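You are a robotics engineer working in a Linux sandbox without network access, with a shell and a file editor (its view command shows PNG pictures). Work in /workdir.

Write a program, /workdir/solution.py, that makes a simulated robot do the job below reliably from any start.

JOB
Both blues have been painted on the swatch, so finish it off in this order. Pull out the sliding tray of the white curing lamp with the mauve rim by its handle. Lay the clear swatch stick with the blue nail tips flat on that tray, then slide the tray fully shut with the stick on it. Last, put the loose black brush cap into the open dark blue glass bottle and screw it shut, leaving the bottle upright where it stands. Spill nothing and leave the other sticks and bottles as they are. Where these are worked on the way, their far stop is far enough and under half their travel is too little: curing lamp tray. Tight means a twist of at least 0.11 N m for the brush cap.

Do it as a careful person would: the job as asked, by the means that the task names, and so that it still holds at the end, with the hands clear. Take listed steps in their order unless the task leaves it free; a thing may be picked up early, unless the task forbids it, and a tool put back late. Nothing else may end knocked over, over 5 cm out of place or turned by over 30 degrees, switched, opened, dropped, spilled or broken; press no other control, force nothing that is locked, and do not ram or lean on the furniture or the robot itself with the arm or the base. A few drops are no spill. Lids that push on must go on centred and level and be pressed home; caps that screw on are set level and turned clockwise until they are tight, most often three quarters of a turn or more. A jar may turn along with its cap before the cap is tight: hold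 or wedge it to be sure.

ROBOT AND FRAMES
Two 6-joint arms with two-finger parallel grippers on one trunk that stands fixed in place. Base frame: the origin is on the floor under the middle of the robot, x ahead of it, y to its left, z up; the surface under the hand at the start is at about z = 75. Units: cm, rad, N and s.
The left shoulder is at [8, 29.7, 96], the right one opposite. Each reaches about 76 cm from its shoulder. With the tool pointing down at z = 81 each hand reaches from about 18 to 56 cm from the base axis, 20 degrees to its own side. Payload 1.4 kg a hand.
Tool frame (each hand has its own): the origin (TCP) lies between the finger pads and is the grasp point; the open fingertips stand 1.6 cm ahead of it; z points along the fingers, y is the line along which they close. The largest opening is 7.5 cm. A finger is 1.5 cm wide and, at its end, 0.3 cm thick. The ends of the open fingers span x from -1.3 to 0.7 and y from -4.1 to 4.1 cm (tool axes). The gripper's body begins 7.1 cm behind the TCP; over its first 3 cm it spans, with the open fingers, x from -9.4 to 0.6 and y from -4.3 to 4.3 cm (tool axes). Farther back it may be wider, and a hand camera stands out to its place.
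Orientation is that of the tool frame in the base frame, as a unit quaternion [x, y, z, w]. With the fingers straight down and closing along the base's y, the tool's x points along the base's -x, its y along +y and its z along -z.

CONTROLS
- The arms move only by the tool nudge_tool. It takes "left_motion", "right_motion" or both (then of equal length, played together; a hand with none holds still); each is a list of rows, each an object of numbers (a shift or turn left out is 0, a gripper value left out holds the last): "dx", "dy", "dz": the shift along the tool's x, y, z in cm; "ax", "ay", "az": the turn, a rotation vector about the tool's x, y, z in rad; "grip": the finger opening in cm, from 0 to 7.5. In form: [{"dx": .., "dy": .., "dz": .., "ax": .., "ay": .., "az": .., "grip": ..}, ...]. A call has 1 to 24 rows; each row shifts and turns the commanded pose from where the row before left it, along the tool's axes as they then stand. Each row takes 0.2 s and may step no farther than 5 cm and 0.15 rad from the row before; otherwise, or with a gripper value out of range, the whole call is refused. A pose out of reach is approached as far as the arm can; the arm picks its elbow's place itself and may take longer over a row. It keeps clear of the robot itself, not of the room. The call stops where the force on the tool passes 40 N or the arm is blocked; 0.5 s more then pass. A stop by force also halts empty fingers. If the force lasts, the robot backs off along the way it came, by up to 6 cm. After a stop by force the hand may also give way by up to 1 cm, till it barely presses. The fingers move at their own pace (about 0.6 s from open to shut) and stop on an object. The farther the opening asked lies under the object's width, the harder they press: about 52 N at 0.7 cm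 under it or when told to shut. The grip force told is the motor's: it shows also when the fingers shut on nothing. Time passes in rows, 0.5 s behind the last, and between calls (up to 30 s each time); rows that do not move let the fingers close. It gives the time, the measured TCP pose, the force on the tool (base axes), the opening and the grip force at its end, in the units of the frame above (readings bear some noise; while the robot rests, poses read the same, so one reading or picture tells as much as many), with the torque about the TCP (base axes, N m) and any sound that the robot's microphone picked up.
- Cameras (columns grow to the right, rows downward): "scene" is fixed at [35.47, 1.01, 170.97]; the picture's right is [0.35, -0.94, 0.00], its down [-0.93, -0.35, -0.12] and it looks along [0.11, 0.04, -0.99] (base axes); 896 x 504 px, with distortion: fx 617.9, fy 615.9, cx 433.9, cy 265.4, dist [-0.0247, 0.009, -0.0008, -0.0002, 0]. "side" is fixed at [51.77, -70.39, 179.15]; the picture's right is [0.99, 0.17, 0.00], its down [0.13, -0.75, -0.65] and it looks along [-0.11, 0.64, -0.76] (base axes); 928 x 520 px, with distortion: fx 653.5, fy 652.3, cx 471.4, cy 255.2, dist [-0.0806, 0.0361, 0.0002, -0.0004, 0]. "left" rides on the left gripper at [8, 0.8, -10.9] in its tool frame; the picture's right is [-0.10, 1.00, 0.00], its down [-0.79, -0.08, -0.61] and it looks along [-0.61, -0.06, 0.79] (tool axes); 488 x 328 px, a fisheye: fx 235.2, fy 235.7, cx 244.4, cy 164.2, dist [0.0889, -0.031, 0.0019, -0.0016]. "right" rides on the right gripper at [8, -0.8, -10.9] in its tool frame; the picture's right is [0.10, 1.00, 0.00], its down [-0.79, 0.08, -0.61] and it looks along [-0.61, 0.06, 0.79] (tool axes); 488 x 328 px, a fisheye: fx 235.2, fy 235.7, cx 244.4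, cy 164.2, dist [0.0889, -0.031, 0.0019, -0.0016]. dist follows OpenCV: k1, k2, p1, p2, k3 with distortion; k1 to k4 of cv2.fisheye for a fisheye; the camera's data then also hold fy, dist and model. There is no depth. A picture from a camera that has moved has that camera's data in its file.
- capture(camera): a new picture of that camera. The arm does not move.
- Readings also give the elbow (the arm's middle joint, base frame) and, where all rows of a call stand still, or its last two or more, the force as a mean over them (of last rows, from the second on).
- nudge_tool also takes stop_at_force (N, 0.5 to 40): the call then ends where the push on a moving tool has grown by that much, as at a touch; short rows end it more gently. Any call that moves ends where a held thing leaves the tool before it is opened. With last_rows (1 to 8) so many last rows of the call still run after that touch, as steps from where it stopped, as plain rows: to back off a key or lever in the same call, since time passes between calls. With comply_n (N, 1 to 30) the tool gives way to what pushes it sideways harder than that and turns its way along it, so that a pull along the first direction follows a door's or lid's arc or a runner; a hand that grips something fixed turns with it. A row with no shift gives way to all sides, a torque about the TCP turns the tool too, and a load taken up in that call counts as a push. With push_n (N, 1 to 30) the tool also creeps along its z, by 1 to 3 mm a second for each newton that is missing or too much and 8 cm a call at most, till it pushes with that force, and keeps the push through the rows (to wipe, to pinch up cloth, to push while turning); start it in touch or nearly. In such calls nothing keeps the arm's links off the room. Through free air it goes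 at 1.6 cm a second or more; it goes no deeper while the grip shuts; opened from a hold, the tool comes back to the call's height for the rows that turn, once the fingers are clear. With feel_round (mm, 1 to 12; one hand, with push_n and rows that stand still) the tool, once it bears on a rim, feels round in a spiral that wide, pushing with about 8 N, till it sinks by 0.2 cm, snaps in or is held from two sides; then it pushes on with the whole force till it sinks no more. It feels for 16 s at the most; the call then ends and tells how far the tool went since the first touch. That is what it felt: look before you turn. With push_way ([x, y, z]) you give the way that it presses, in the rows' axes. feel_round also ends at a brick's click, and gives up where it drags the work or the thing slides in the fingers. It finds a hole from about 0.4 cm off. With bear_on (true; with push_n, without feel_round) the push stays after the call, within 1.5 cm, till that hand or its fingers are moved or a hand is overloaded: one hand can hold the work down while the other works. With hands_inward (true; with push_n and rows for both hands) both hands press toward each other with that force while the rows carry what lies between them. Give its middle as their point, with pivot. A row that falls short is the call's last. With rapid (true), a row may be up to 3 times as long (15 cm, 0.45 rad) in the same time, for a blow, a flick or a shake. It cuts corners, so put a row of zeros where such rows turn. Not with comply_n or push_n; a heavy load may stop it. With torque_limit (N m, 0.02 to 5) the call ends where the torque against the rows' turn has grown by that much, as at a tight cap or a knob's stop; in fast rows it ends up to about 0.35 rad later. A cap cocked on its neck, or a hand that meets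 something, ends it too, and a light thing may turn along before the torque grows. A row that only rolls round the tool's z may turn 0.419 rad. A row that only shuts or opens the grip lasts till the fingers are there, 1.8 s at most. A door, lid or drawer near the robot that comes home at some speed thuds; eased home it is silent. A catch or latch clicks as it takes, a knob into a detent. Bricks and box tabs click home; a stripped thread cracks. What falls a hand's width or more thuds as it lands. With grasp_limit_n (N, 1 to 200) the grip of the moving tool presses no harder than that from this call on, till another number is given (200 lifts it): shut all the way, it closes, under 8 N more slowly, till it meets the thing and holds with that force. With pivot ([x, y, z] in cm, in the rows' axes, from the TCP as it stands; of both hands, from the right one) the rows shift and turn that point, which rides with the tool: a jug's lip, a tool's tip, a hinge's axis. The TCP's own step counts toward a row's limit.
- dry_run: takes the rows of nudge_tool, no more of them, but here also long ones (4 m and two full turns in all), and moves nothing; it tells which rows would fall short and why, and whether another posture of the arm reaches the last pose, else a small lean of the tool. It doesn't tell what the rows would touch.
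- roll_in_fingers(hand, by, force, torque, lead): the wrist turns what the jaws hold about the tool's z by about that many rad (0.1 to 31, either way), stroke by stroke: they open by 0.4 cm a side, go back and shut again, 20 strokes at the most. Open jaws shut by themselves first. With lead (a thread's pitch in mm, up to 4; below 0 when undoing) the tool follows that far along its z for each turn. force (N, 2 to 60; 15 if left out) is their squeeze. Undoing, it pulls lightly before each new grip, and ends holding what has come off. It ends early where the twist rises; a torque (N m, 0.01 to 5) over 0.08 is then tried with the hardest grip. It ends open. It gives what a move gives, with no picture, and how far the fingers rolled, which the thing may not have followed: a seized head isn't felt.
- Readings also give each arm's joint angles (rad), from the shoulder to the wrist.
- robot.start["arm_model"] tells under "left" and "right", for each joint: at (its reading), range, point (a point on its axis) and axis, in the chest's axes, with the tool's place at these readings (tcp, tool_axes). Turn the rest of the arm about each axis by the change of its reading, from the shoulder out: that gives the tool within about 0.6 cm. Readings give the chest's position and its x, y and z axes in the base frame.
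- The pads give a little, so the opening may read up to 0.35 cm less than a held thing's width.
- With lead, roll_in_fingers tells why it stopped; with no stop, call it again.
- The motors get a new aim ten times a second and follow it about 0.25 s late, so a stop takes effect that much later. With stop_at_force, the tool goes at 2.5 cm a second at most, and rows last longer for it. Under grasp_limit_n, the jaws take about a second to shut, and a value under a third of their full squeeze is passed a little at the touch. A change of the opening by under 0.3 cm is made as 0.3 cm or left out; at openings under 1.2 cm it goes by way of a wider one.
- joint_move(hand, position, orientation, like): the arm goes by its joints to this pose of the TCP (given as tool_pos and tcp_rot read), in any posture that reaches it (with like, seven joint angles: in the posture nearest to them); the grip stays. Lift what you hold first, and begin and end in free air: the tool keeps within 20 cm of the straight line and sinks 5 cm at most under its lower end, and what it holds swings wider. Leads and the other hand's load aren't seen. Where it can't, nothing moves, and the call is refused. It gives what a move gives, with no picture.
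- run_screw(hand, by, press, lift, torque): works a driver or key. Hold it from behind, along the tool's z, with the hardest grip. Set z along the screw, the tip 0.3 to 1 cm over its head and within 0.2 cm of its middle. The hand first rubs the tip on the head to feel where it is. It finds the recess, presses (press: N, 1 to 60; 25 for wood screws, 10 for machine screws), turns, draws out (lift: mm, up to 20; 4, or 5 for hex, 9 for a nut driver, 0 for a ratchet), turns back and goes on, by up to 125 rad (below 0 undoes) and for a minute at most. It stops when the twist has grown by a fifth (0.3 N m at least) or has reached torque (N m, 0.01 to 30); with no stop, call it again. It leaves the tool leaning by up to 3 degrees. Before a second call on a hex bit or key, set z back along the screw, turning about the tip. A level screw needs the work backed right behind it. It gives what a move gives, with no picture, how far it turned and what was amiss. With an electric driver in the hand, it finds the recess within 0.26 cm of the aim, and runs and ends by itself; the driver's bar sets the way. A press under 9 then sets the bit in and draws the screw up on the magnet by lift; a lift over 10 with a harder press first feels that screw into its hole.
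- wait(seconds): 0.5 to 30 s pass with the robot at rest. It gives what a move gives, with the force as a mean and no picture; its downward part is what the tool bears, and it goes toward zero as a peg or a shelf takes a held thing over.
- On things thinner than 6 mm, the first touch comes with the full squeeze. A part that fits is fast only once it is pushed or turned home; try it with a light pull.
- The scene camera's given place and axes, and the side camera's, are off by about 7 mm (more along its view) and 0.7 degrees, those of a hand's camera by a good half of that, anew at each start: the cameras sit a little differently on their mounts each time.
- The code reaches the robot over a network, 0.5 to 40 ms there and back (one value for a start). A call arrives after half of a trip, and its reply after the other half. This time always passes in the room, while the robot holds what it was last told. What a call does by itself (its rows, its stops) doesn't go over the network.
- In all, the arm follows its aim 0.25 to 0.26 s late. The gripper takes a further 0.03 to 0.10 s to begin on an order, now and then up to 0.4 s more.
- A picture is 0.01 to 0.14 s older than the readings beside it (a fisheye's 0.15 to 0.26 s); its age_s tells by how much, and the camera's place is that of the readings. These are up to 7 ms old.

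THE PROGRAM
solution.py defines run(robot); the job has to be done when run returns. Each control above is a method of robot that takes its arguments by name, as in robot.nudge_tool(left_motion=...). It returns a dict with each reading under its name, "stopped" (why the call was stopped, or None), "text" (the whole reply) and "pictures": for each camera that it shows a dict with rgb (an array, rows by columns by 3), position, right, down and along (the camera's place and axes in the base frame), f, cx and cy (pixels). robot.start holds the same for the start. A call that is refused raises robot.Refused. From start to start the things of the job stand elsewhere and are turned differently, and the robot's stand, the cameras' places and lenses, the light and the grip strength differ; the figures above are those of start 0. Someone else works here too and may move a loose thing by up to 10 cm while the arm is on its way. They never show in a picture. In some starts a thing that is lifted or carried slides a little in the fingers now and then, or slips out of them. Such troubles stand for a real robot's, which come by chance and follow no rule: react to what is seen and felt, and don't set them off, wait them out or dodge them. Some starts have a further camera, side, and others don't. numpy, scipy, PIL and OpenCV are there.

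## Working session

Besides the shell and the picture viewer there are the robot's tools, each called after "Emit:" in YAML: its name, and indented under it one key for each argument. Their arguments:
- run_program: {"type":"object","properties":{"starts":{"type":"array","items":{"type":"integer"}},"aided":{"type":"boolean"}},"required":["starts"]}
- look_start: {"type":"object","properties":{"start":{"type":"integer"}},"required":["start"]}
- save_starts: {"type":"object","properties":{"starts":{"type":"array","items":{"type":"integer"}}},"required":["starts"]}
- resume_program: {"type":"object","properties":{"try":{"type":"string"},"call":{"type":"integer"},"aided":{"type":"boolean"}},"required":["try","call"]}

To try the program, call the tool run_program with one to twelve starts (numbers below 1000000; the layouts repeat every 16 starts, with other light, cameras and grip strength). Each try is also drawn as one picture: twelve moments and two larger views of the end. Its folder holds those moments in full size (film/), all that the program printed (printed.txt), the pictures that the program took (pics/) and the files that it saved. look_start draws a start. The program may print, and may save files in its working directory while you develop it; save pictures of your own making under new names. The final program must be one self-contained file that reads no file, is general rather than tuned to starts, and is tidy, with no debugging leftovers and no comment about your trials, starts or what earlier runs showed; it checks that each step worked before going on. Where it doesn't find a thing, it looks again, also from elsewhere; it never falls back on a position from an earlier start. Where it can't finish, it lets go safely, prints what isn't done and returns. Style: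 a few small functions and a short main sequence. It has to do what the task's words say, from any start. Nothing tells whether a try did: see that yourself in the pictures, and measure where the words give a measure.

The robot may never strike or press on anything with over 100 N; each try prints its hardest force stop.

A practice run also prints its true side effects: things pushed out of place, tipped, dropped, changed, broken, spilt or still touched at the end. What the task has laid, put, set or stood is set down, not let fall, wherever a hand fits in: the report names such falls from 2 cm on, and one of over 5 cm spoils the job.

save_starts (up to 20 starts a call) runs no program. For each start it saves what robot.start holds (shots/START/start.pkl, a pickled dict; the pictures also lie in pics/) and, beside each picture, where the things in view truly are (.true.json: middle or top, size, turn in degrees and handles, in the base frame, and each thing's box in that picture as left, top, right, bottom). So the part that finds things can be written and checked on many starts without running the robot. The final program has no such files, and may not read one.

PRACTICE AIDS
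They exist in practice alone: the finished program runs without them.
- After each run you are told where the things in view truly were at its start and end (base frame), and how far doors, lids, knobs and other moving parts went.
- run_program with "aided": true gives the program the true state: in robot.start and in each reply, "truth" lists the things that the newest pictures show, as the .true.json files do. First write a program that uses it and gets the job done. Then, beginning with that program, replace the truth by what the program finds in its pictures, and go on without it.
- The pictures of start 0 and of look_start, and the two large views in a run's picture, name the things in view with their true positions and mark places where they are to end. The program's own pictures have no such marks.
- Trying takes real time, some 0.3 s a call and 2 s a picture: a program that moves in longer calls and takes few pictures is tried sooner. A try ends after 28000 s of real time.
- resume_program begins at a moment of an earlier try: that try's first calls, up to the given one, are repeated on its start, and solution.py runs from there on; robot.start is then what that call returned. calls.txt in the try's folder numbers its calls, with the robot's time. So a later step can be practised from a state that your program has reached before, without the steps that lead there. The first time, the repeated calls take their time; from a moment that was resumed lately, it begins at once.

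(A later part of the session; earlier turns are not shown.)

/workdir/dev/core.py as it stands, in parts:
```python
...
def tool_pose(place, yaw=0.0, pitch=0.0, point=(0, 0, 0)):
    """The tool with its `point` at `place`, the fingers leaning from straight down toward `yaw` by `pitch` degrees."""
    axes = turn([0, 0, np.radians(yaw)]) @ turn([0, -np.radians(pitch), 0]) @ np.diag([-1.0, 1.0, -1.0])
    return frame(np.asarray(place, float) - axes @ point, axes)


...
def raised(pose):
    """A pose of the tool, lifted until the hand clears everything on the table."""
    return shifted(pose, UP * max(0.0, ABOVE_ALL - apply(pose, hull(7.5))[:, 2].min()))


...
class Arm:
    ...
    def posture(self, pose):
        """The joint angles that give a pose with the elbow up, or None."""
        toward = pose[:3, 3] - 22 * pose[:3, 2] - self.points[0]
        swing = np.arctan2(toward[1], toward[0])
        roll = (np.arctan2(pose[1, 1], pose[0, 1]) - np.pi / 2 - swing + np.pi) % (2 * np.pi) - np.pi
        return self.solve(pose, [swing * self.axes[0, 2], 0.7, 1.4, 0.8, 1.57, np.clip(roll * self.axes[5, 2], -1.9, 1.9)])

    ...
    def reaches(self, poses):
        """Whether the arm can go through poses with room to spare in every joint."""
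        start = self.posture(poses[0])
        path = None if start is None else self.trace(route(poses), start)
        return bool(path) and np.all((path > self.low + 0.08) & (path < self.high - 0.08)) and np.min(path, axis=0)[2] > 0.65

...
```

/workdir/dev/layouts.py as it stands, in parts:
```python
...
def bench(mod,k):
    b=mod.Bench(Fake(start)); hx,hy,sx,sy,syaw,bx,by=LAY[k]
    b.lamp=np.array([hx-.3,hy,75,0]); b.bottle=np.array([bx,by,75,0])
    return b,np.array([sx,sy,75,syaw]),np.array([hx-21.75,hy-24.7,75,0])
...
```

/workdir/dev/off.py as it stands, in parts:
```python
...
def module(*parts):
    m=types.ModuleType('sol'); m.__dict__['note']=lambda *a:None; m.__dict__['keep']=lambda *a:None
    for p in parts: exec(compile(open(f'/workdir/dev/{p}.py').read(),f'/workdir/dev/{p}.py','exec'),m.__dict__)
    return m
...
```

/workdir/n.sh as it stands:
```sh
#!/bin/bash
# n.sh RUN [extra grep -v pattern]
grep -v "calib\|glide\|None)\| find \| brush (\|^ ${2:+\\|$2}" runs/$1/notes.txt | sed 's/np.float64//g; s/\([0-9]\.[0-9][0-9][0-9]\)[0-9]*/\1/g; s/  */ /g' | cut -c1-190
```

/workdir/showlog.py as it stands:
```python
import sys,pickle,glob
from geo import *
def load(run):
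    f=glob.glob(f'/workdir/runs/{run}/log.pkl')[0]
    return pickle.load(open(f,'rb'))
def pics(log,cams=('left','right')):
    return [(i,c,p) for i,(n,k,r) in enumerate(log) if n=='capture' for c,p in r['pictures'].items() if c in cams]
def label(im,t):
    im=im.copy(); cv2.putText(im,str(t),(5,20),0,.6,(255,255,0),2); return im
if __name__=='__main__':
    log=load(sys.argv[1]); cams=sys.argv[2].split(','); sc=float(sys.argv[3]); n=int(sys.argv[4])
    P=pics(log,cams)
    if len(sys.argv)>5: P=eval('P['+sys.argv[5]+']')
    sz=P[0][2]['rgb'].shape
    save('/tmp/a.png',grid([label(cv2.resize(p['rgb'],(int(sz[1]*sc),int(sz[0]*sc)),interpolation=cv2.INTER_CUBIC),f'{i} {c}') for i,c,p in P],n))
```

```bash
cd /workdir && cat dev/bench.py dev/job1.py
```

```text
# ---------------------------------------------------------------- the bench

Thing = namedtuple("Thing", "name shape swing least ends width grips", defaults=[None] * 3)
LAMP = Thing("lamp", HANDLE_SHAPE + RIM_SHAPE, 30, 0.72)
BOTTLE = Thing("bottle", BOTTLE_SHAPE, 0, 0.7)
STICK = Thing("swatch stick", STICK_SHAPE, 180, 0.6, (-6.3, 6.3), 1.2, (0, 2, -2, 4, -4))
CAP = Thing("brush cap", CAP_SHAPE, 180, 0.68, (-1.85, 5.1), 1.85, (0,))
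PULL, BED = 12.0, 1.2       # how far the tray is pulled out, and the height of its bed over the table


class Bench:
    """The two arms, the fixed camera, and the places of the lamp and the bottle, which the hands keep clear of."""

    def __init__(self, robot):
        self.robot = robot
        self.arms = self.right, self.left = Arm(robot, "right"), Arm(robot, "left")
        self.right.pair = self.left.pair = self.arms
        self.scene = self.lamp = self.home = self.bottle = None
        self.pulled = 0.0

    def park(self):
        for arm in self.arms:
            arm.park()

    def overview(self):
        self.park()
        picture = Picture(self.robot.capture(camera="scene")["pictures"]["scene"])
        picture.pose = self.scene.pose if self.scene else picture.told
        return picture

    def tour(self):
        pictures = []
        for arm in self.arms:
            for *place, yaw, pitch in SURVEY[arm.side]:
                arm.swing(arm.posture(tool_pose(place, yaw, pitch)))
                pictures.append(arm.look())
            arm.park()
        return pictures

    def survey(self):
        self.scene, pictures = self.overview(), self.tour()
        if calibrate(self.arms, self.scene, pictures) < 0.5:
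            raise Failed("the cameras' pictures don't fit together")
        self.lamp, self.bottle = (self.find(thing, [self.scene, *pictures]) for thing in (LAMP, BOTTLE))
        self.home = self.lamp.copy()

    def find(self, thing, pictures=()):
        """Where a thing is: from the pictures at hand, else from the fixed camera, else from a tour of the hands."""
        for look in (lambda: pictures, lambda: [self.overview()], self.tour):
            best = thing.least, None
            for picture, x, y in product(look(), (33, 60), (-18, 14)):
                if best[0] < 0.85:
                    best = max(best, locate(picture, thing.shape, [x, y, TABLE, 0], 17, thing.swing), key=lambda fit: fit[0])
            note('find', thing.name, best)
            if best[1] is not None:
                return best[1]
        raise Failed(f"the {thing.name} can't be found")

    def clear(self, points):
        """Whether points keep off the robot's base, the lamp with its tray and neighbours, and the bottle."""
        x, y, z = apply(np.linalg.inv(stand(self.lamp)), points).T
        side, off = abs(y), np.hypot(*(points[:, :2] - self.bottle[:2]).T)
        base = (points[:, 0] < 18.7) & (z > 6) & (z < 17)
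        lamp = (x > np.where(side < 11.5, 2.6, -1)) & (z < 10) & ((side > 7.5) | (z > 6))
        tray = (x > -self.pulled - 1.5) & (side < 8.3) & (z < BED)
        return not np.any(base | lamp | tray | (z < -0.1) | (off < 2.15) & (z < 4.2) | (off < 1.3) & (z < 5.8))

    def free(self, arm, poses, points):
        """Whether an arm can take points that ride on its tool through poses."""
        return all(self.clear(apply(pose, points)) for pose in poses[:1] + route(poses, 1.5)) and arm.reaches(poses)


# ---------------------------------------------------------------- taking up and laying down

def view(arm, target, height, back, yaw, pitch, aside=0):
    """The tool's pose that has its camera `height` over a target and `back` from it, with the hand turned `aside`."""
    pose = tool_pose([0, 0, 0], yaw + aside, pitch)
    return shifted(pose, target[:3] + height * UP - back * heading(yaw) - (pose @ arm.camera)[:3, 3])


def overlook(grasp):
    """A pose over a grasp that has the thing well in the hand camera's view."""
    return raised(grasp @ frame([0, 0, 0], turn([0, max(0.0, np.arcsin(-grasp[2, 0]) - 0.35), 0])))


def grasps(bench, arm, thing, place, pitches, flips=(0, 180)):
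    """The free ways to take a lying thing by its sides, with the fingertips on the ground."""
    for along, pitch, flip in product(thing.grips, pitches, flips):
        corner = TIP if pitch >= 0 else TIP - [1.1, 0, 0]
        pose = tool_pose(place[:3] + along * heading(place[3]), place[3] + flip, pitch, corner)
        pose = shifted(pose, -0.4 * np.sign(pitch) * heading(place[3] + flip))
        if bench.free(arm, [overlook(pose), shifted(pose, 2.5 * UP), pose], hull(thing.width + 1.6)):
            yield pose


def carries(bench, arm, thing, place, pitches, goals):
    """The free ways to carry a lying thing, low over the table, to one of the goals: each a list of the tool's poses."""
    for grasp in grasps(bench, arm, thing, place, pitches):
        hold = np.linalg.inv(stand(place)) @ grasp
        load = np.vstack([hull(thing.width + 1.6), apply(np.linalg.inv(hold), np.outer(np.linspace(*thing.ends, 9), [1, 0, 0]) + 0.2 * UP)])
        for goal in goals:
            end = stand(goal) @ hold
            lifts = [shifted(pose, (TABLE + 3 - ground) * UP) for pose, ground in ((grasp, place[2]), (end, goal[2]))]
            if bench.free(arm, [lifts[0], lifts[1], end, raised(end)], load):
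                yield [grasp, *lifts, end]


def approach(bench, arm, thing, plan):
    """Bring a hand over a thing, until it sees the thing where `plan` had it. Gives the plan's poses, or None."""
    place = bench.find(thing)
    for _ in range(5):
        poses = plan(place)
        if poses is None:
            return None
        arm.grip(7.5)
        arm.travel(overlook(poses[0]))
        score, seen = locate(arm.look(), thing.shape, place, 11)
        note('approach', thing.name, score, seen, place)
        if score < thing.least:
            place = bench.find(thing)
        elif np.linalg.norm(seen[:2] - place[:2]) > 1.0 or heading(seen[3]) @ heading(place[3]) < 0.99:
            place = seen
        elif (better := plan(place := seen)) and np.linalg.norm(gap(better[0], poses[0])[1]) < 0.15:
            return better
    raise Failed(f"the {thing.name} doesn't show the same place twice")


def holds(arm, thing):
    return abs(arm.read("opening") - thing.width + 0.1) < 0.35


def take(arm, thing, grasp):
    """Set the fingertips on the ground beside a thing and close them on it. True if they hold it."""
    arm.grip(thing.width + 1.6)
    arm.move(shifted(grasp, 2.5 * UP))
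    arm.glide(shifted(grasp, 0.5 * UP))
    arm.press(3)
    note('touch', apply(arm.pose(), TIP) - apply(grasp, TIP), arm.read('force'))
    arm.grip(0, 14)
    note('took', arm.read('opening'), arm.read('grasp_force'), apply(arm.pose(), TIP) - apply(grasp, TIP))
    return holds(arm, thing)


def let_go(arm, thing):
    arm.grip(thing.width + 1.6)
    arm.move(shifted(arm.true_pose(arm.aim), 3 * UP))
    arm.rise()
    arm.grip(7.5)


def carry(arm, thing, poses):
    """Take a thing at the first pose and lay it down at the last. True if it stayed in the hand."""
    grasp, *lifts, end = poses
    done = take(arm, thing, grasp) and all(arm.move(pose, 1.2) for pose in lifts) and holds(arm, thing)
    if done:
        arm.glide(shifted(end, 0.4 * UP))
        arm.press(1)
        note('laid', apply(arm.pose(), TIP) - apply(end, TIP), arm.read('force'))
    let_go(arm, thing)
    return done


def make_room(bench, arm, thing, goals):
    """Move a thing from where it can't be taken the right way to a free spot."""
    plan = lambda place: next(carries(bench, arm, thing, place, (20, 5, -10, -22, -33), goals), None)
    poses = approach(bench, arm, thing, plan)
    if poses is None:
        raise Failed(f"the hand can't get at the {thing.name}")
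    carry(arm, thing, poses)


# ---------------------------------------------------------------- the tray and the stick

def by_lamp(bench, x, y, z, yaw):
    """A place given in the lamp's frame, whose origin lies on the table under the shut tray's handle."""
    return np.r_[apply(stand(bench.lamp), [x, y, z]), bench.lamp[3] + yaw]


def sight(arm, name, shape, places, reach):
    """Look at a part of the lamp from in front, at each place where it may be. Gives its place."""
    for yaw, place in product((-15, 0, -30), places):
        arm.travel(view(arm, place, 20, 15, place[3] + yaw, 34))
        score, seen = locate(arm.look(), shape, place, reach, 10)
        note('sight', name, score, seen)
        if score > 0.63:
            return seen
    raise Failed(f"the {name} can't be found")


def measure_tray(bench):
    """Look where the lamp stands and how far its tray is out. Gives the handle's place."""
    bench.lamp = sight(bench.left, "lamp's rim", RIM_SHAPE, [bench.lamp, by_lamp(bench, -6, 0, 0, 0)], 4)
    handle = sight(bench.left, "tray's handle", HANDLE_SHAPE, [by_lamp(bench, -out, 0, 0, 0) for out in (bench.pulled, 6, 0, 12)], 3.5)
    bench.lamp[3] = handle[3]
    bench.pulled = (bench.lamp - handle)[:3] @ heading(handle[3])
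    note('pulled', bench.pulled)
    return handle


@contextmanager
def holding_lamp(bench):
    """Bear down on the lamp's top with the right hand, beside the buttons, so that the lamp stays where it is."""
    arm = bench.right
    poses = [tool_pose(by_lamp(bench, 5.2, -6.4, 9.2, 0)[:3], yaw, 69, TIP) for yaw in (62, 55, 48, 40)]
    pose = next((pose for pose in poses if arm.reaches([raised(pose), pose])), poses[-1])
    arm.grip(0, 10)
    arm.travel(shifted(pose, 2 * UP))
    arm.glide(pose)
    if not arm.bear(7.8):
        raise Failed("the lamp can't be held")
    note('hold', apply(arm.pose(), TIP), apply(arm.pose(), TIP) - apply(pose, TIP), arm.read('force'))
    yield
    note('held', apply(arm.pose(), TIP), arm.read('force'))
    bench.left.relax()
    arm.relax()
    arm.park()
    arm.grip(7.5)


def slide_tray(bench, handle, out):
    """Take the handle by its two ends and slide the tray until it is `out` cm out, or shut and pushed home."""
    arm, way = bench.left, bench.pulled - out
    depth, load, beyond = (1.0, 1, 0) if out else (0.7, 5, np.clip((bench.home - bench.lamp)[:3] @ heading(handle[3]), 1, 4))

    def at(x, z=0.0):
        return tool_pose(apply(stand(handle), [x + depth, 0, z + 0.5]), handle[3], 41, TIP)

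    arm.travel(at(-4.5, 1.5))
    arm.glide(at(-2.5), lag=2)
    arm.glide(at(0))
    note('handle', arm.grip(0, 40))
    if abs(arm.read("opening") - 6.5) < 0.25:
        with holding_lamp(bench):
            arm.glide(at(np.sign(way) * max(abs(way) - 1.2, 0)), 0.7, 2.5, load)
            lampstate(bench, 'most')
            arm.glide(at(way + beyond), 0.3, 1.5, load)
            lampstate(bench, 'all')
    arm.grip(7.5)
    arm.move(shifted(arm.pose(), -2.5 * heading(handle[3]) + UP))


def move_tray(bench, out, tolerance):
    """Slide the tray until it is seen to stand `out` cm out."""
    for _ in range(4):
        handle = measure_tray(bench)
        if abs(bench.pulled - out) < tolerance:
            return
        slide_tray(bench, handle, out)
        bench.pulled = out
    raise Failed("the tray doesn't slide all the way")


def stick_plan(bench, place):
    goals = [by_lamp(bench, 9.3 - bench.pulled, 0, BED, yaw + flip) for yaw in (-50, -40, -60, -30) for flip in (0, 180)]
    return next(carries(bench, bench.left, STICK, place, (35,), goals), None)


def shift_stick(bench):
    goals = [np.array([x, bench.lamp[1] + 14, TABLE, yaw + flip]) for x, yaw, flip in product((36, 32), (-70, -90), (0, 180))]
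    make_room(bench, bench.left, STICK, goals)


def open_tray(bench):
    """Pull the tray out, with the stick out of its way."""
    for _ in range(3):
        bench.pulled = PULL
        if bench.clear(apply(stand(bench.find(STICK)), slab(np.linspace(*STICK.ends, 9), (-1, 1), (0.2,))) ):
            break
        bench.pulled = 0.0
        shift_stick(bench)
    bench.pulled = 0.0
    move_tray(bench, PULL, 1.5)


def lay_stick(bench):
    for _ in range(6):
        poses = approach(bench, bench.left, STICK, lambda place: stick_plan(bench, place))
        if poses is None:
            shift_stick(bench)
        elif carry(bench.left, STICK, poses):
            score, place = locate(bench.left.look(), STICK.shape, by_lamp(bench, 9.3 - bench.pulled, 0, BED, 0), 6)
            note('on bed', score, apply(np.linalg.inv(stand(bench.lamp)), place[:3]) + [bench.pulled, 0, 0], place[3])
            return
    raise Failed("the stick doesn't get onto the tray")
```

```bash
cd /workdir && cat dev/job2.py dev/e11.py dev/e7.py dev/debug.py
```

```text
# ---------------------------------------------------------------- the cap

NECK = 5.2                              # the height of the bottle's mouth
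BRUSH = np.array([-4.3, 0, 4.6])        # about where the brush ends, in the frame of the tool that holds the cap


def side_view(bench, neck, bearings):
    """Look at the brush over the bottle with the left hand, along the first bearing that shows both."""
    arm, other = bench.left, apply(bench.right.pose(), hull(2))
    for bearing, back, aside in product(bearings, (20, 22, 25), (-35, 0, 40)):
        pose = view(arm, neck, 16, back, bearing, 20, aside)
        if np.linalg.norm(apply(pose, hull(7.5))[:, None] - other, axis=-1).min() > 5 and bench.free(arm, [raised(pose), pose], hull(7.5)):
            arm.travel(pose)
            if seen := brush_offset(arm.look(), neck):
                note('side', bearing, back, aside, seen[1:])
                return seen
    raise Failed("the brush can't be seen over the bottle")


def find_brush(bench, neck, yaw):
    """Where the brush ends, and by how many degrees the cap leans toward `yaw`."""
    views = [side_view(bench, neck, bearings) for bearings in ((-120, -110, -100), (-40, -50, -60, -70))]
    sights, sideways, heights, leans = map(np.array, zip(*views))
    across = np.cross(UP, sights)
    offset = np.linalg.solve(across[:, :2], sideways)
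    height = np.mean(heights + sights[:, :2] @ offset * sights[:, 2])
    share = across @ heading(yaw)
    return neck + [*offset, height], np.degrees(np.arctan(share @ leans / (share @ share)))


def insert_brush(bench):
    """Turn the held cap upright, line its brush up with the bottle's mouth, and lower it. True if it went in."""
    arm, neck, brush, pitch = bench.right, bench.bottle[:3] + NECK * UP, BRUSH, -50.0

    def over(height, yaw):
        return tool_pose(neck + height * UP, yaw, pitch, brush)

    yaw = next((yaw for yaw in (-75, -85, -65, -95) if arm.reaches([over(3, yaw), over(-5, yaw)])), -75)
    arm.travel(over(2, yaw))
    for _ in range(8):
        if not holds(arm, CAP):
            return False
        end, lean = find_brush(bench, neck, yaw)
        miss = end - apply(arm.pose(), brush)
        note('miss', miss, 'offset', end - neck, 'lean', lean); tr('measured')
        brush, pitch = apply(np.linalg.inv(arm.pose()), end), pitch + lean * (abs(lean) > 3.5)
        arm.settle(over(0.6, yaw))
        if np.linalg.norm(miss[:2]) < 0.25 and abs(lean) < 3.5 and end[2] < neck[2] + 1.2:
            depth = arm.lower(6)
            note('depth', depth)
            if depth > 4.2:
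                return True
            arm.move(over(0.8, yaw))
    return False

def tr(tag,look=False):
    if look: B.robot.capture(camera='left')
    c,b=truth('brush cap'),truth('blue polish bottle')
    note('TRUE',tag,'cap',c['centre'],c['foot_top_z'][1],c['tilt'],c['yaw'],'bottle',b['centre'],b['tilt'],b['yaw']); keep('true',(c,b))
def run(robot):
    global B
    B=b=Bench(robot); b.survey(); r=b.right
    poses=approach(b,r,CAP,lambda place:next(([g] for g in grasps(b,r,CAP,place,(40,),(0,))),None))
    take(r,CAP,poses[0]); r.grip(0,30)
    ok=insert_brush(b); tr('inserted',True)
    if not ok: return
    r.grip(3.5); tr('released',True); r.move(shifted(r.true_pose(r.aim),3.5*UP)); r.rise(); tr('clear',True)
    b.left.park()
    top=b.bottle+[0,0,7.9,0]
    at=lambda yaw,z=0: tool_pose(top[:3]+(z-0.8)*UP,yaw,12)
    ys=[y for y in range(170,-130,-10) if r.reaches([at(y,4),at(y)])]; note('yaws',ys)
    def sc(tag): robot.capture(camera='right'); tr(tag)
    for stroke,lead in enumerate((2,3,5)):
        r.grip(4.5); r.travel(at(ys[0],4)); score,seen=locate(r.look(),TOP_SHAPE,top,1.5,0); note('top',score,seen,top); top=seen
        r.settle(at(ys[0])); r.grip(0,40); note('gripped',r.read('opening')); sc('gripped')
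        r.bear(lead); sc('pressed')
        for y in ys[3::3]:
            ok=r.move(at(y,r.true_pose(r.aim)[2,3]-top[2]+.8),torque_limit=0.25)
            note('turn',y,ok,gap(at(y),r.pose())[0],np.degrees(gap(at(y),r.pose())[1]),r.read('force'),r.read('wrist_torque')); sc('turned')
            if not ok: break
        r.relax(); r.grip(4.5); sc('open'); r.move(shifted(r.pose(),4*UP))
    b.park(); robot.capture(camera='scene'); tr('end')

def run(robot):
    b=Bench(robot); b.survey()
    open_tray(b); lampstate(b,'opened')
    lay_stick(b)
    move_tray(b,0,0.3); b.park(); lampstate(b,'end')


# ---- development only
import pickle as _pickle, time as _time, traceback as _tb
np.set_printoptions(precision=2, suppress=True, linewidth=170)
class _Spy:
    def __init__(s, robot):
        s._r = robot; s.start = robot.start; s.Refused = robot.Refused; s.log = [('start', {}, robot.start)]; s.out = open('notes.txt', 'w')
    def __getattr__(s, name):
        def call(**k):
            r = getattr(s._r, name)(**k); s.log.append((name, k, r))
            if r.get('stopped'): note('STOP', name, r['stopped'])
            for key in r:
                if 'sound' in key or 'heard' in key or 'short' in key: note(key, r[key])
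            return r
        return call
_spy = None
def note(*a):
    if _spy: print(len(_spy.log) - 1, *a, file=_spy.out, flush=True)
def keep(name, value):
    if _spy: _spy.log[-1][2].setdefault('kept', {})[name] = value
def truth(name, k=0):
    for n, _, r in _spy.log[::-1]:
        T = sorted([t for t in r.get('truth', []) if t['name'] == name], key=lambda t: t.get('centre', [0])[0])
        if T and (name != 'brush cap' or T[0]['centre'][0] < 52): return T[k]
def lampstate(b,t):
    r=b.robot.capture(camera='scene')
    if 'truth' in r:
        try: T=truth('curing lamp tray'); note('   LAMP',t,T['now'],T['handles'],T['axis'])
        except Exception: note('   LAMP unseen')
_run = run
_look = Arm.look
def _kept_look(self):
    p = _look(self); keep('pose', p.pose); keep('tool', self.pose()); keep('state', (self.angles(), self.way, None)); return p
Arm.look = _kept_look
def run(robot):
    global _spy
    _spy = _Spy(robot)
    try: _run(_spy)
    except Exception: _tb.print_exc()
    finally: _pickle.dump(_spy.log, open('log.pkl', 'wb'))
```

```bash
cd /workdir && ./n.sh 027_start0 'settle\|lower' | tail -20; echo; ./n.sh 027_start21 'settle\|lower' | tail -75; cat dev/layouts.py dev/off.py dev/mc_stick.py
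```

```text
65 approach brush cap 0.778 [ 39.75 -10.38 75. -0.5 ] [ 39.5 -10.42 75. -0.5 ]
72 touch [0.11 0.09 0.04] [-3.8 -1.8 8.2]
73 took 1.76 13.5 [0.4 0.19 0.03]
82 side -120 25 0 ((0.069), (2.550), (-0.009))
87 side -40 20 -35 ((0.009), (2.550), (0.020))
87 miss [-0.11 -0.09 0.82] offset [ 0.06 -0.04 2.52] lean -1.280
87 TRUE measured cap [46.2, 1.4, 86.1] 89.6 1 -180.0 bottle [46.3, 1.4, 77.6] 0 -166.0
100 side -120 25 0 ((-0.050), (0.540), (0.020))
105 side -40 20 -35 ((0.009), (0.510), (0.020))
105 miss [-0.02 0.01 -0.04] offset [-0.03 0.04 0.55] lean 0.195
105 TRUE measured cap [46.2, 1.4, 84.2] 87.7 1 -180.0 bottle [46.3, 1.4, 77.6] 0 -166.0
124 depth 4.698
125 TRUE inserted cap [46.3, 1.5, 79.6] 83.2 1 -180.0 bottle [46.3, 1.5, 77.7] 1 -166.0
127 TRUE released cap [46.3, 1.6, 79.6] 83.1 0 -180.0 bottle [46.3, 1.6, 77.6] 0 -166.0
130 TRUE clear cap [46.3, 1.6, 79.6] 83.1 0 -180.0 bottle [46.3, 1.6, 77.6] 0 -166.0
133 yaws [140, 130, 120, 110, 100, 90, 80, 70, 60, 50, 40, 30, 20, 10, 0, -10, -20, -30, -40, -50, -60, -70]

142 TRUE clear cap [31.6, -14.2, 79.6] 83.1 0 179.0 bottle [31.6, -14.2, 77.6] 0 -41.0
145 yaws [140, 130, 120, 110, 100, 90, 80, 70, 60, 50, 40, 30, 20, 10, 0, -10, -20, -30, -40, -50, -60, -70, -80]
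152 top 0.848 [ 31.2 -14.04 82.9 0. ] [ 31.33 -14.29 82.9 0. ]
156 gripped 1.74
157 TRUE gripped cap [31.5, -14.3, 79.6] 83.2 1 179.0 bottle [31.5, -14.3, 77.7] 1 -41.0
158 bear [ 0.05 0.04 -0.07] [-2.9 -2. 8.8] [0.19 0.22 0.67]
159 bear [ 0.09 0.15 -0.11] [-2.5 -2.7 15.6] [0.18 0.45 1.54]
160 bear [ 0.1 0.09 -0.18] [-5.2 -2.9 23.5] [0.2 0.57 2.39]
161 TRUE pressed cap [31.6, -14.2, 79.6] 83.1 0 179.0 bottle [31.6, -14.2, 77.6] 0 -41.0
162 turn 110 True [ 0.2 0.15 -0.25] [ 0.33 -0.77 0.29] [-2.1 2. 17. ] [-0.3 0.43 0.01]
163 TRUE turned cap [31.6, -14.2, 79.6] 83.1 0 150.0 bottle [31.6, -14.2, 77.6] 0 -41.0
164 turn 80 True [ 0.39 0.15 -0.26] [ 0.58 -0.84 -0.03] [ 0.5 1.3 16.5] [-0.27 0.37 0.08]
165 TRUE turned cap [31.6, -14.2, 79.6] 83.1 0 120.0 bottle [31.6, -14.2, 77.6] 0 -42.0
166 turn 50 True [ 0.51 0.14 -0.29] [-0.08 -1.36 0.45] [-2.9 -1.6 15.9] [-0.1 0.45 0.07]
167 TRUE turned cap [31.6, -14.2, 79.6] 83.1 0 90.0 bottle [31.6, -14.2, 77.6] 0 -42.0
168 turn 20 True [ 0.63 -0.06 -0.31] [-0.09 -1.78 0.78] [-0.4 -0.6 16.7] [-0.07 0.16 0.11]
169 TRUE turned cap [31.6, -14.2, 79.5] 83.0 0 61.0 bottle [31.6, -14.2, 77.6] 0 -42.0
170 turn -10 True [ 0.6 -0.24 -0.36] [-0.78 -1.48 1.45] [-5.3 -2.9 17. ] [-0.14 0.09 0.08]
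171 TRUE turned cap [31.6, -14.2, 79.5] 83.0 0 32.0 bottle [31.6, -14.2, 77.6] 0 -42.0
172 turn -40 True [ 0.58 -0.32 -0.34] [-1.47 -0.73 1.49] [-4.9 -4.1 17.7] [-0.08 0.08 0.07]
173 TRUE turned cap [31.6, -14.2, 79.5] 83.0 0 2.0 bottle [31.6, -14.2, 77.6] 0 -42.0
174 turn -70 True [ 0.39 -0.39 -0.37] [-1.38 -0.26 1.49] [-2.8 -2.3 19. ] [-0.25 0.17 0.1 ]
175 TRUE turned cap [31.6, -14.2, 79.5] 83.0 0 -28.0 bottle [31.6, -14.2, 77.6] 0 -42.0
178 TRUE open cap [31.6, -14.2, 79.5] 83.0 0 -28.0 bottle [31.6, -14.2, 77.6] 0 -42.0
187 top 0.869 [ 31.41 -14.17 82.9 0. ] [ 31.2 -14.04 82.9 0. ]
196 gripped 1.74
197 TRUE gripped cap [31.6, -14.2, 79.5] 83.0 1 -28.0 bottle [31.6, -14.2, 77.6] 0 -42.0
198 bear [ 0.16 0.07 -0.06] [-3.5 -2.4 8.8] [0.24 0.4 0.63]
199 bear [ 0.11 0.14 -0.13] [ 0. -0.6 14.9] [0.31 0.5 1.48]
200 bear [ 0.1 0.13 -0.18] [-0.7 0.1 22.2] [0.4 0.6 2.36]
201 bear [ 0.01 0.07 -0.39] [-4.4 -1.6 28.8] [0.43 0.64 3.05]
202 TRUE pressed cap [31.6, -14.2, 79.5] 83.0 0 -28.0 bottle [31.6, -14.2, 77.6] 0 -42.0
203 turn 110 True [ 0.13 0.09 -0.31] [-0.03 -0.64 -0.09] [-1.9 0.4 22.9] [-0.35 0.48 0.06]
204 TRUE turned cap [31.6, -14.2, 79.4] 83.0 0 -58.0 bottle [31.6, -14.2, 77.6] 0 -42.0
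205 turn 80 True [ 0.18 0.05 -0.31] [ 0.16 -0.89 -0.11] [-2.2 -0.1 24.1] [-0.23 0.53 0.1 ]
206 TRUE turned cap [31.6, -14.2, 79.4] 82.9 0 -88.0 bottle [31.6, -14.2, 77.6] 0 -42.0
207 turn 50 True [ 0.24 0.06 -0.37] [-0.05 -1.09 0.21] [-2.1 -0.4 23.8] [-0.1 0.46 0.11]
208 TRUE turned cap [31.6, -14.2, 79.4] 82.9 0 -118.0 bottle [31.6, -14.2, 77.6] 0 -42.0
209 turn 20 True [ 0.24 0.02 -0.4 ] [ 0.13 -1.15 1.02] [-7.5 -2.8 23.6] [-0.1 0.17 0. ]
210 TRUE turned cap [31.6, -14.2, 79.4] 82.9 0 -147.0 bottle [31.6, -14.2, 77.6] 0 -42.0
211 turn -10 True [ 0.25 -0.06 -0.44] [-0.54 -0.69 2.04] [-5.2 -2.1 24.7] [-0.11 -0.07 0.1 ]
212 TRUE turned cap [31.7, -14.2, 79.4] 82.9 0 -175.0 bottle [31.7, -14.2, 77.6] 0 -43.0
213 turn -40 True [ 0.24 -0.04 -0.45] [-0.74 -0.22 2.02] [-4.7 -3.8 25.1] [-0.1 0.04 0.07]
214 TRUE turned cap [31.7, -14.1, 79.3] 82.8 0 155.0 bottle [31.7, -14.1, 77.6] 0 -44.0
215 turn -70 True [ 0.23 -0.07 -0.45] [-0.37 0.09 2.13] [-3.9 -2.4 23.4] [-0.24 0.11 0.1 ]
216 TRUE turned cap [31.7, -14.1, 79.3] 82.8 0 125.0 bottle [31.7, -14.1, 77.6] 0 -44.0
219 TRUE open cap [31.7, -14.1, 79.3] 82.8 0 125.0 bottle [31.7, -14.1, 77.6] 0 -44.0
228 top 0.851 [ 31.58 -14.13 82.9 0. ] [ 31.41 -14.17 82.9 0. ]
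237 gripped 1.71
238 TRUE gripped cap [31.6, -14.2, 79.3] 82.9 1 125.0 bottle [31.6, -14.2, 77.6] 1 -44.0
239 bear [ 0. 0.06 -0.09] [-2. -1.5 9.3] [0.07 0.32 0.64]
240 bear [ 0.05 0.08 -0.15] [-2.9 -1.2 14.4] [-0.02 0.43 1.5 ]
241 bear [ 0.07 0.1 -0.2 ] [-4.9 -1.8 21.9] [0.09 0.41 2.38]
242 bear [ 0.02 0.1 -0.35] [-2.5 0. 29.3] [0.18 0.4 3.14]
243 bear [-0.16 -0.04 -0.63] [-3.6 -1.1 32.7] [0.07 0.32 3.76]
244 STOP nudge_tool stopped in row 1 (right hand): the force on the tool passed its limit at 43 N (the readings are from after the stop); the commanded pose is now the measured one
244 
244 bear [-0.88 -0.57 -0.02] [-0.4 -0.7 6.9] [0. 0. 0.]
245 TRUE pressed cap [30.6, -14.9, 79.4] 82.9 3 124.0 bottle [30.5, -15.0, 77.7] 3 -45.0
246 turn 110 True [ 0.78 0.48 -0.08] [ 1.06 -2.35 0.29] [ 1.9 1. -0.4] [0. 0.09 0.04]
247 TRUE turned cap [32.6, -13.7, 79.4] 83.0 3 95.0 bottle [32.6, -13.7, 77.7] 3 -70.0
248 turn 80 True [ 0.89 0.65 -0.06] [ 1.34 -2.6 0.13] [ 2.9 2.9 -0.7] [-0.04 0.02 0.06]
249 TRUE turned cap [32.6, -13.5, 79.4] 83.0 4 65.0 bottle [32.7, -13.4, 77.7] 4 -99.0
250 turn 50 True [ 0.86 0.68 -0.04] [ 1.46 -2.64 0.34] [4.8 2.7 0.2] [0. 0.07 0.1 ]
251 TRUE turned cap [32.6, -13.5, 79.4] 83.0 4 35.0 bottle [32.7, -13.4, 77.7] 4 -129.0
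252 turn 20 True [ 0.82 0.56 -0.06] [ 1.18 -2.57 0.09] [-1.5 -1.4 -1. ] [ 0.06 -0.04 0.03]
253 TRUE turned cap [32.5, -13.5, 79.4] 83.0 4 5.0 bottle [32.7, -13.5, 77.7] 4 -157.0
254 turn -10 True [ 0.97 0.67 -0.04] [ 1.31 -2.55 0.41] [ 0.6 0.7 -0.4] [-0.02 0.08 0.07]
255 TRUE turned cap [32.7, -13.3, 79.4] 83.0 4 -25.0 bottle [32.8, -13.3, 77.7] 4 175.0
256 turn -40 True [ 1.1 0.63 -0.06] [ 1.13 -2.85 0.61] [0.6 0.4 2.5] [0.04 0.04 0.05]
257 TRUE turned cap [32.9, -13.4, 79.4] 83.0 4 -55.0 bottle [33.0, -13.4, 77.7] 4 158.0
258 turn -70 True [ 1.15 0.61 -0.1 ] [ 1.32 -2.7 0.41] [-3.8 -3.3 0.1] [ 0.01 -0.04 0.06]
259 TRUE turned cap [32.9, -13.4, 79.4] 83.0 4 -85.0 bottle [33.1, -13.3, 77.7] 4 143.0
262 TRUE open cap [33.2, -13.3, 79.3] 82.8 0 -84.0 bottle [33.2, -13.3, 77.6] 0 144.0
271 TRUE end cap [33.2, -13.3, 79.3] 82.8 0 -84.0 bottle [33.2, -13.3, 77.6] 0 144.0
import sys,time; sys.path.insert(0,'/workdir')
from dev.off import *
from showlog import load
LAY=[(61.8,14.5,45.8,19.4,-151,46.3,1.4),(61.8,4.5,30.8,6.5,-102,32,-10.4),(61.8,9.5,32.1,6.1,-165,43.3,-6.2),(61.8,14.5,35.1,25.3,-42,39.4,-16.6),(61.8,9.5,34,10.5,149,31.8,-7.5),(61.8,4.5,28.2,13.2,93,31.5,-14.3),(61.8,14.5,35.9,24.7,13,39.3,-1.8),(61.8,9.5,38.2,20.4,-88,36.6,-9.5),(56.8,9.5,25.8,4,-41,32.8,-10.2),(56.8,9.5,23.9,11.5,34,35.9,-10.5),(61.8,4.5,47,8.5,-5,38.9,-9.5),(56.8,4.5,38.9,11,16,30.9,-24.7),(61.8,9.5,46.4,11.6,104,35.9,-4.1),(61.8,9.5,44.6,18.4,121,37.5,-18.3),(61.8,9.5,27.3,14.4,125,40.8,-3.5),(56.8,9.5,39.5,5.4,152,42.4,-20.7)]
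start=load('014_start0')[0][2]
def bench(mod,k):
    b=mod.Bench(Fake(start)); hx,hy,sx,sy,syaw,bx,by=LAY[k]
    b.lamp=np.array([hx-.3,hy,75,0]); b.bottle=np.array([bx,by,75,0])
    return b,np.array([sx,sy,75,syaw]),np.array([hx-21.75,hy-24.7,75,0])
def yp(T): return '%.0f/%.0f'%(np.degrees(np.arctan2(-T[0,1],T[1,1])),np.degrees(np.arctan2(-T[2,0],-T[2,2])))
import sys,pickle,types,glob; sys.path.insert(0,'/workdir')
import numpy as np
np.set_printoptions(precision=2,suppress=True,linewidth=170)
def module(*parts):
    m=types.ModuleType('sol'); m.__dict__['note']=lambda *a:None; m.__dict__['keep']=lambda *a:None
    for p in parts: exec(compile(open(f'/workdir/dev/{p}.py').read(),f'/workdir/dev/{p}.py','exec'),m.__dict__)
    return m
class Fake:
    def __init__(s,start): s.start=start
import sys,re; sys.path.insert(0,'/workdir')
from dev.layouts import *
from itertools import product
mod=module('core','calib','see','bench','job1')
rng=np.random.default_rng(int(sys.argv[1]))
for k in range(int(sys.argv[1]),16,2):
  for rep in range(4):
    b,place,_=bench(mod,k)
    for a in b.arms: a.assume(rng.normal(size=15)*a.SPREAD*.7)
    if rep:
        while True:
            ang=rng.uniform(0,360); p=place+np.r_[rng.uniform(3,10)*mod.heading(ang),rng.normal()*25]
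            pts=mod.apply(mod.stand(p),mod.slab(np.linspace(-6.3,6.3,9),(-1,1),(.2,)))
            if p[0]>22 and b.clear(pts): break
        place=p
    t0=time.time(); b.pulled=12
    inway=not b.clear(mod.apply(mod.stand(place),mod.slab(np.linspace(-6.3,6.3,9),(-1,1),(.2,))))
    direct=None if inway else mod.stick_plan(b,place)
    res='direct'
    if direct is None:
        b.pulled=0 if inway else 12
        goals=[np.array([x,b.lamp[1]+14,75,yaw+flip]) for x,yaw,flip in product((36,32),(-70,-90),(0,180))]
        P=next(mod.carries(b,b.left,mod.STICK,place,(20,5,-10,-22,-33),goals),None)
        res='FAIL' if P is None else 'stage '+yp(P[0])
    print(k,rep,place[[0,1,3]],'inway'*inway,res,'%.1fs'%(time.time()-t0),flush=True)
```

```bash
cd /workdir && cat > dev/win.py <<'EOF'
import sys; sys.path.insert(0,'/workdir')
from dev.layouts import *
mod=module('core','calib','see','bench','job1')
for k in range(16):
    b,_,_=bench(mod,k); r=b.right
    out=[]
    for pitch in (0,5,12):
        at=lambda yaw,z=0: mod.tool_pose(b.bottle[:3]+(7.1+z)*mod.UP,yaw,pitch)
        ys=[y for y in range(170,-130,-10) if r.reaches([mod.raised(at(y)),at(y)])]
        out.append((pitch,ys[:1],ys[-1:],len(ys)))
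    print(k,b.bottle[:2],out, r.posture(at(0)))
print(r.low,r.high)
EOF
python3 dev/win.py; cat dev/stiff.py; python3 - <<'EOF'
import sys; sys.path.insert(0,'/workdir')
from showlog import load
import numpy as np
from scipy.spatial.transform import Rotation as R
L=load('027_start21')
for i in list(range(155,178))+list(range(200,218))+list(range(245,260)):
    n,k,r=L[i]
    if n!='nudge_tool': continue
    A=R.from_quat(r['right_tcp_rot']).as_matrix()
    print(i,np.round(A.T@r['right_wrist_torque'],3),r['right_force'],r['right_joint angles'])
EOF
```

```text
0 [46.3  1.4] [(0, [150], [-70], 2), (5, [], [], 0), (12, [50], [30], 3)] [0.65 1.08 0.79 1.09 1.7  0.64]
1 [ 32.  -10.4] [(0, [150], [-80], 24), (5, [150], [-70], 23), (12, [140], [-70], 22)] [0.63 0.35 2.06 0.56 1.69 0.62]
2 [43.3 -6.2] [(0, [140], [-80], 23), (5, [140], [-80], 23), (12, [140], [-70], 22)] [0.56 0.75 1.42 0.79 1.68 0.55]
3 [ 39.4 -16.6] [(0, [130], [-90], 23), (5, [130], [-90], 23), (12, [130], [-80], 22)] [0.37 0.46 1.89 0.58 1.65 0.37]
4 [31.8 -7.5] [(0, [150], [-70], 23), (5, [150], [-70], 23), (12, [150], [-60], 22)] [0.7  0.41 1.97 0.59 1.71 0.69]
5 [ 31.5 -14.3] [(0, [140], [-80], 23), (5, [140], [-80], 23), (12, [140], [-70], 22)] [0.54 0.27 2.18 0.51 1.68 0.53]
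6 [39.3 -1.8] [(0, [150], [-70], 23), (5, [150], [-70], 23), (12, [150], [-70], 23)] [0.69 0.73 1.45 0.79 1.7  0.68]
7 [36.6 -9.5] [(0, [150], [-80], 24), (5, [140], [-80], 23), (12, [140], [-70], 22)] [0.58 0.49 1.85 0.62 1.68 0.57]
8 [ 32.8 -10.2] [(0, [150], [-80], 24), (5, [150], [-70], 23), (12, [140], [-70], 22)] [0.62 0.38 2.02 0.57 1.69 0.61]
9 [ 35.9 -10.5] [(0, [140], [-80], 23), (5, [140], [-80], 23), (12, [140], [-70], 22)] [0.57 0.45 1.91 0.6  1.68 0.56]
10 [38.9 -9.5] [(0, [140], [-80], 23), (5, [140], [-80], 23), (12, [140], [-70], 22)] [0.55 0.55 1.75 0.66 1.68 0.54]
11 [ 30.9 -24.7] [(0, [130], [-100], 24), (5, [120], [-100], 23), (12, [120], [-90], 22)] [0.2  0.12 2.37 0.45 1.61 0.2 ]
12 [35.9 -4.1] [(0, [150], [-70], 23), (5, [150], [-70], 23), (12, [150], [-60], 22)] [0.7  0.58 1.7  0.69 1.71 0.69]
13 [ 37.5 -18.3] [(0, [130], [-90], 23), (5, [130], [-90], 23), (12, [130], [-90], 23)] [0.35 0.38 2.01 0.54 1.64 0.34]
14 [40.8 -3.5] [(0, [150], [-70], 23), (5, [150], [-70], 23), (12, [140], [-70], 22)] [0.64 0.73 1.45 0.79 1.7  0.63]
15 [ 42.4 -20.7] [(0, [130], [-100], 24), (5, [120], [-90], 22), (12, [120], [-90], 22)] [0.25 0.51 1.81 0.6  1.62 0.24]
[-2.52 -1.48  0.4  -1.48  0.09 -2.  ] [2.96 2.   2.99 1.48 3.05 2.  ]
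import sys; sys.path.insert(0,'/workdir')
from dev.joints import *
X=[];Y=[]
for run in ['014_start0','014_start11','015_start9','013_start0']:
  log=load(run)
  for side in('left','right'):
    a,out=series(run,side)
    for i,n,k,c,q,dc,dq,F in out:
        if any('push_n' in kk for _,kk,_ in log[:i+1]): break
        a.reply=log[i][2]
        T=a.read('wrist_torque'); P,pts,ax=a.chain(q)
        tau=np.einsum('ij,j->i',np.cross(ax,(P[:3,3]-pts)/100),F)+ax@T
        X.append(c-q);Y.append(tau)
X=np.array(X);Y=np.array(Y)
for j in range(6):
    A=np.c_[X[:,j],np.ones(len(X))]; w,*_=np.linalg.lstsq(A,Y[:,j],rcond=None); print(j,w,np.std(Y[:,j]),np.std(Y[:,j]-A@w),np.degrees(np.abs(X[:,j]).max()))
155 [-0.072  0.062  0.043] [-0.6, -0.2, 1.2] [0.609, 0.274, 0.0, 2.155, 0.747, 1.377, -1.871]
156 [-0.04  -0.033 -0.001] [-1.4, -0.3, 1.9] [0.607, 0.274, 0.0, 2.159, 0.742, 1.374, -1.873]
158 [-0.169 -0.021  0.014] [-2.9, -2.0, 8.8] [0.609, 0.276, 0.0, 2.159, 0.737, 1.374, -1.876]
159 [ 0.018 -0.09  -0.073] [-2.5, -2.7, 15.6] [0.616, 0.288, 0.0, 2.147, 0.745, 1.379, -1.864]
160 [-0.017 -0.052 -0.006] [-5.2, -2.9, 23.5] [0.611, 0.29, 0.0, 2.147, 0.744, 1.379, -1.864]
162 [-0.503  0.116  0.09 ] [-2.1, 2.0, 17.0] [0.611, 0.269, 0.0, 2.175, 0.611, 1.381, -1.34]
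164 [-0.339  0.317 -0.017] [0.5, 1.3, 16.5] [0.599, 0.264, 0.0, 2.187, 0.504, 1.433, -0.819]
166 [-0.305  0.352 -0.012] [-2.9, -1.6, 15.9] [0.59, 0.262, 0.0, 2.194, 0.443, 1.534, -0.319]
168 [-0.026  0.172 -0.111] [-0.4, -0.6, 16.7] [0.572, 0.258, 0.0, 2.199, 0.433, 1.641, 0.168]
170 [ 0.124  0.072 -0.117] [-5.3, -2.9, 17.0] [0.559, 0.267, 0.0, 2.185, 0.49, 1.742, 0.661]
172 [ 0.091  0.016 -0.096] [-4.9, -4.1, 17.7] [0.552, 0.286, 0.0, 2.157, 0.607, 1.806, 1.182]
174 [ 0.224 -0.162 -0.159] [-2.8, -2.3, 19.0] [0.548, 0.298, 0.0, 2.142, 0.73, 1.808, 1.716]
176 [ 0.017 -0.063  0.047] [-2.5, -2.4, 3.5] [0.545, 0.297, 0.0, 2.138, 0.735, 1.812, 1.712]
177 [-0.019  0.014 -0.006] [-0.2, 0.1, 0.3] [0.546, 0.295, 0.0, 2.138, 0.737, 1.813, 1.712]
200 [-0.198 -0.117 -0.009] [-0.7, 0.1, 22.2] [0.604, 0.288, 0.0, 2.15, 0.735, 1.379, -1.876]
201 [-0.152 -0.103  0.052] [-4.4, -1.6, 28.8] [0.604, 0.293, 0.0, 2.154, 0.73, 1.381, -1.871]
203 [-0.577  0.146  0.05 ] [-1.9, 0.4, 22.9] [0.606, 0.276, 0.0, 2.169, 0.614, 1.384, -1.34]
205 [-0.503  0.301 -0.002] [-2.2, -0.1, 24.1] [0.595, 0.265, 0.0, 2.189, 0.506, 1.438, -0.82]
207 [-0.321  0.358 -0.049] [-2.1, -0.4, 23.8] [0.585, 0.26, 0.0, 2.199, 0.443, 1.531, -0.318]
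209 [ 0.025  0.195 -0.01 ] [-7.5, -2.8, 23.6] [0.569, 0.26, 0.0, 2.203, 0.435, 1.632, 0.164]
211 [ 0.074 -0.083 -0.121] [-5.2, -2.1, 24.7] [0.557, 0.274, 0.0, 2.182, 0.496, 1.73, 0.651]
213 [ 0.085 -0.027 -0.092] [-4.7, -3.8, 25.1] [0.548, 0.29, 0.0, 2.157, 0.602, 1.789, 1.169]
215 [ 0.171 -0.174 -0.142] [-3.9, -2.4, 23.4] [0.543, 0.302, 0.0, 2.14, 0.719, 1.792, 1.696]
217 [ 0.045 -0.056 -0.011] [-2.0, -1.3, 4.8] [0.545, 0.302, 0.0, 2.133, 0.73, 1.792, 1.7]
246 [-0.089 -0.037 -0.019] [1.9, 1.0, -0.4] [0.604, 0.272, 0.0, 2.164, 0.588, 1.386, -1.349]
248 [-0.029  0.038 -0.058] [2.9, 2.9, -0.7] [0.597, 0.265, 0.0, 2.176, 0.482, 1.436, -0.826]
250 [-0.081  0.039 -0.083] [4.8, 2.7, 0.2] [0.586, 0.258, 0.0, 2.189, 0.419, 1.525, -0.319]
252 [-0.048 -0.06  -0.017] [-1.5, -1.4, -1.0] [0.571, 0.258, 0.0, 2.189, 0.417, 1.632, 0.182]
254 [ 0.011  0.079 -0.074] [0.6, 0.7, -0.4] [0.557, 0.267, 0.0, 2.173, 0.469, 1.724, 0.682]
256 [-0.019  0.059 -0.044] [0.6, 0.4, 2.5] [0.548, 0.279, 0.0, 2.155, 0.565, 1.787, 1.196]
258 [-0.053 -0.002 -0.05 ] [-3.8, -3.3, 0.1] [0.545, 0.291, 0.0, 2.138, 0.681, 1.791, 1.73]
```

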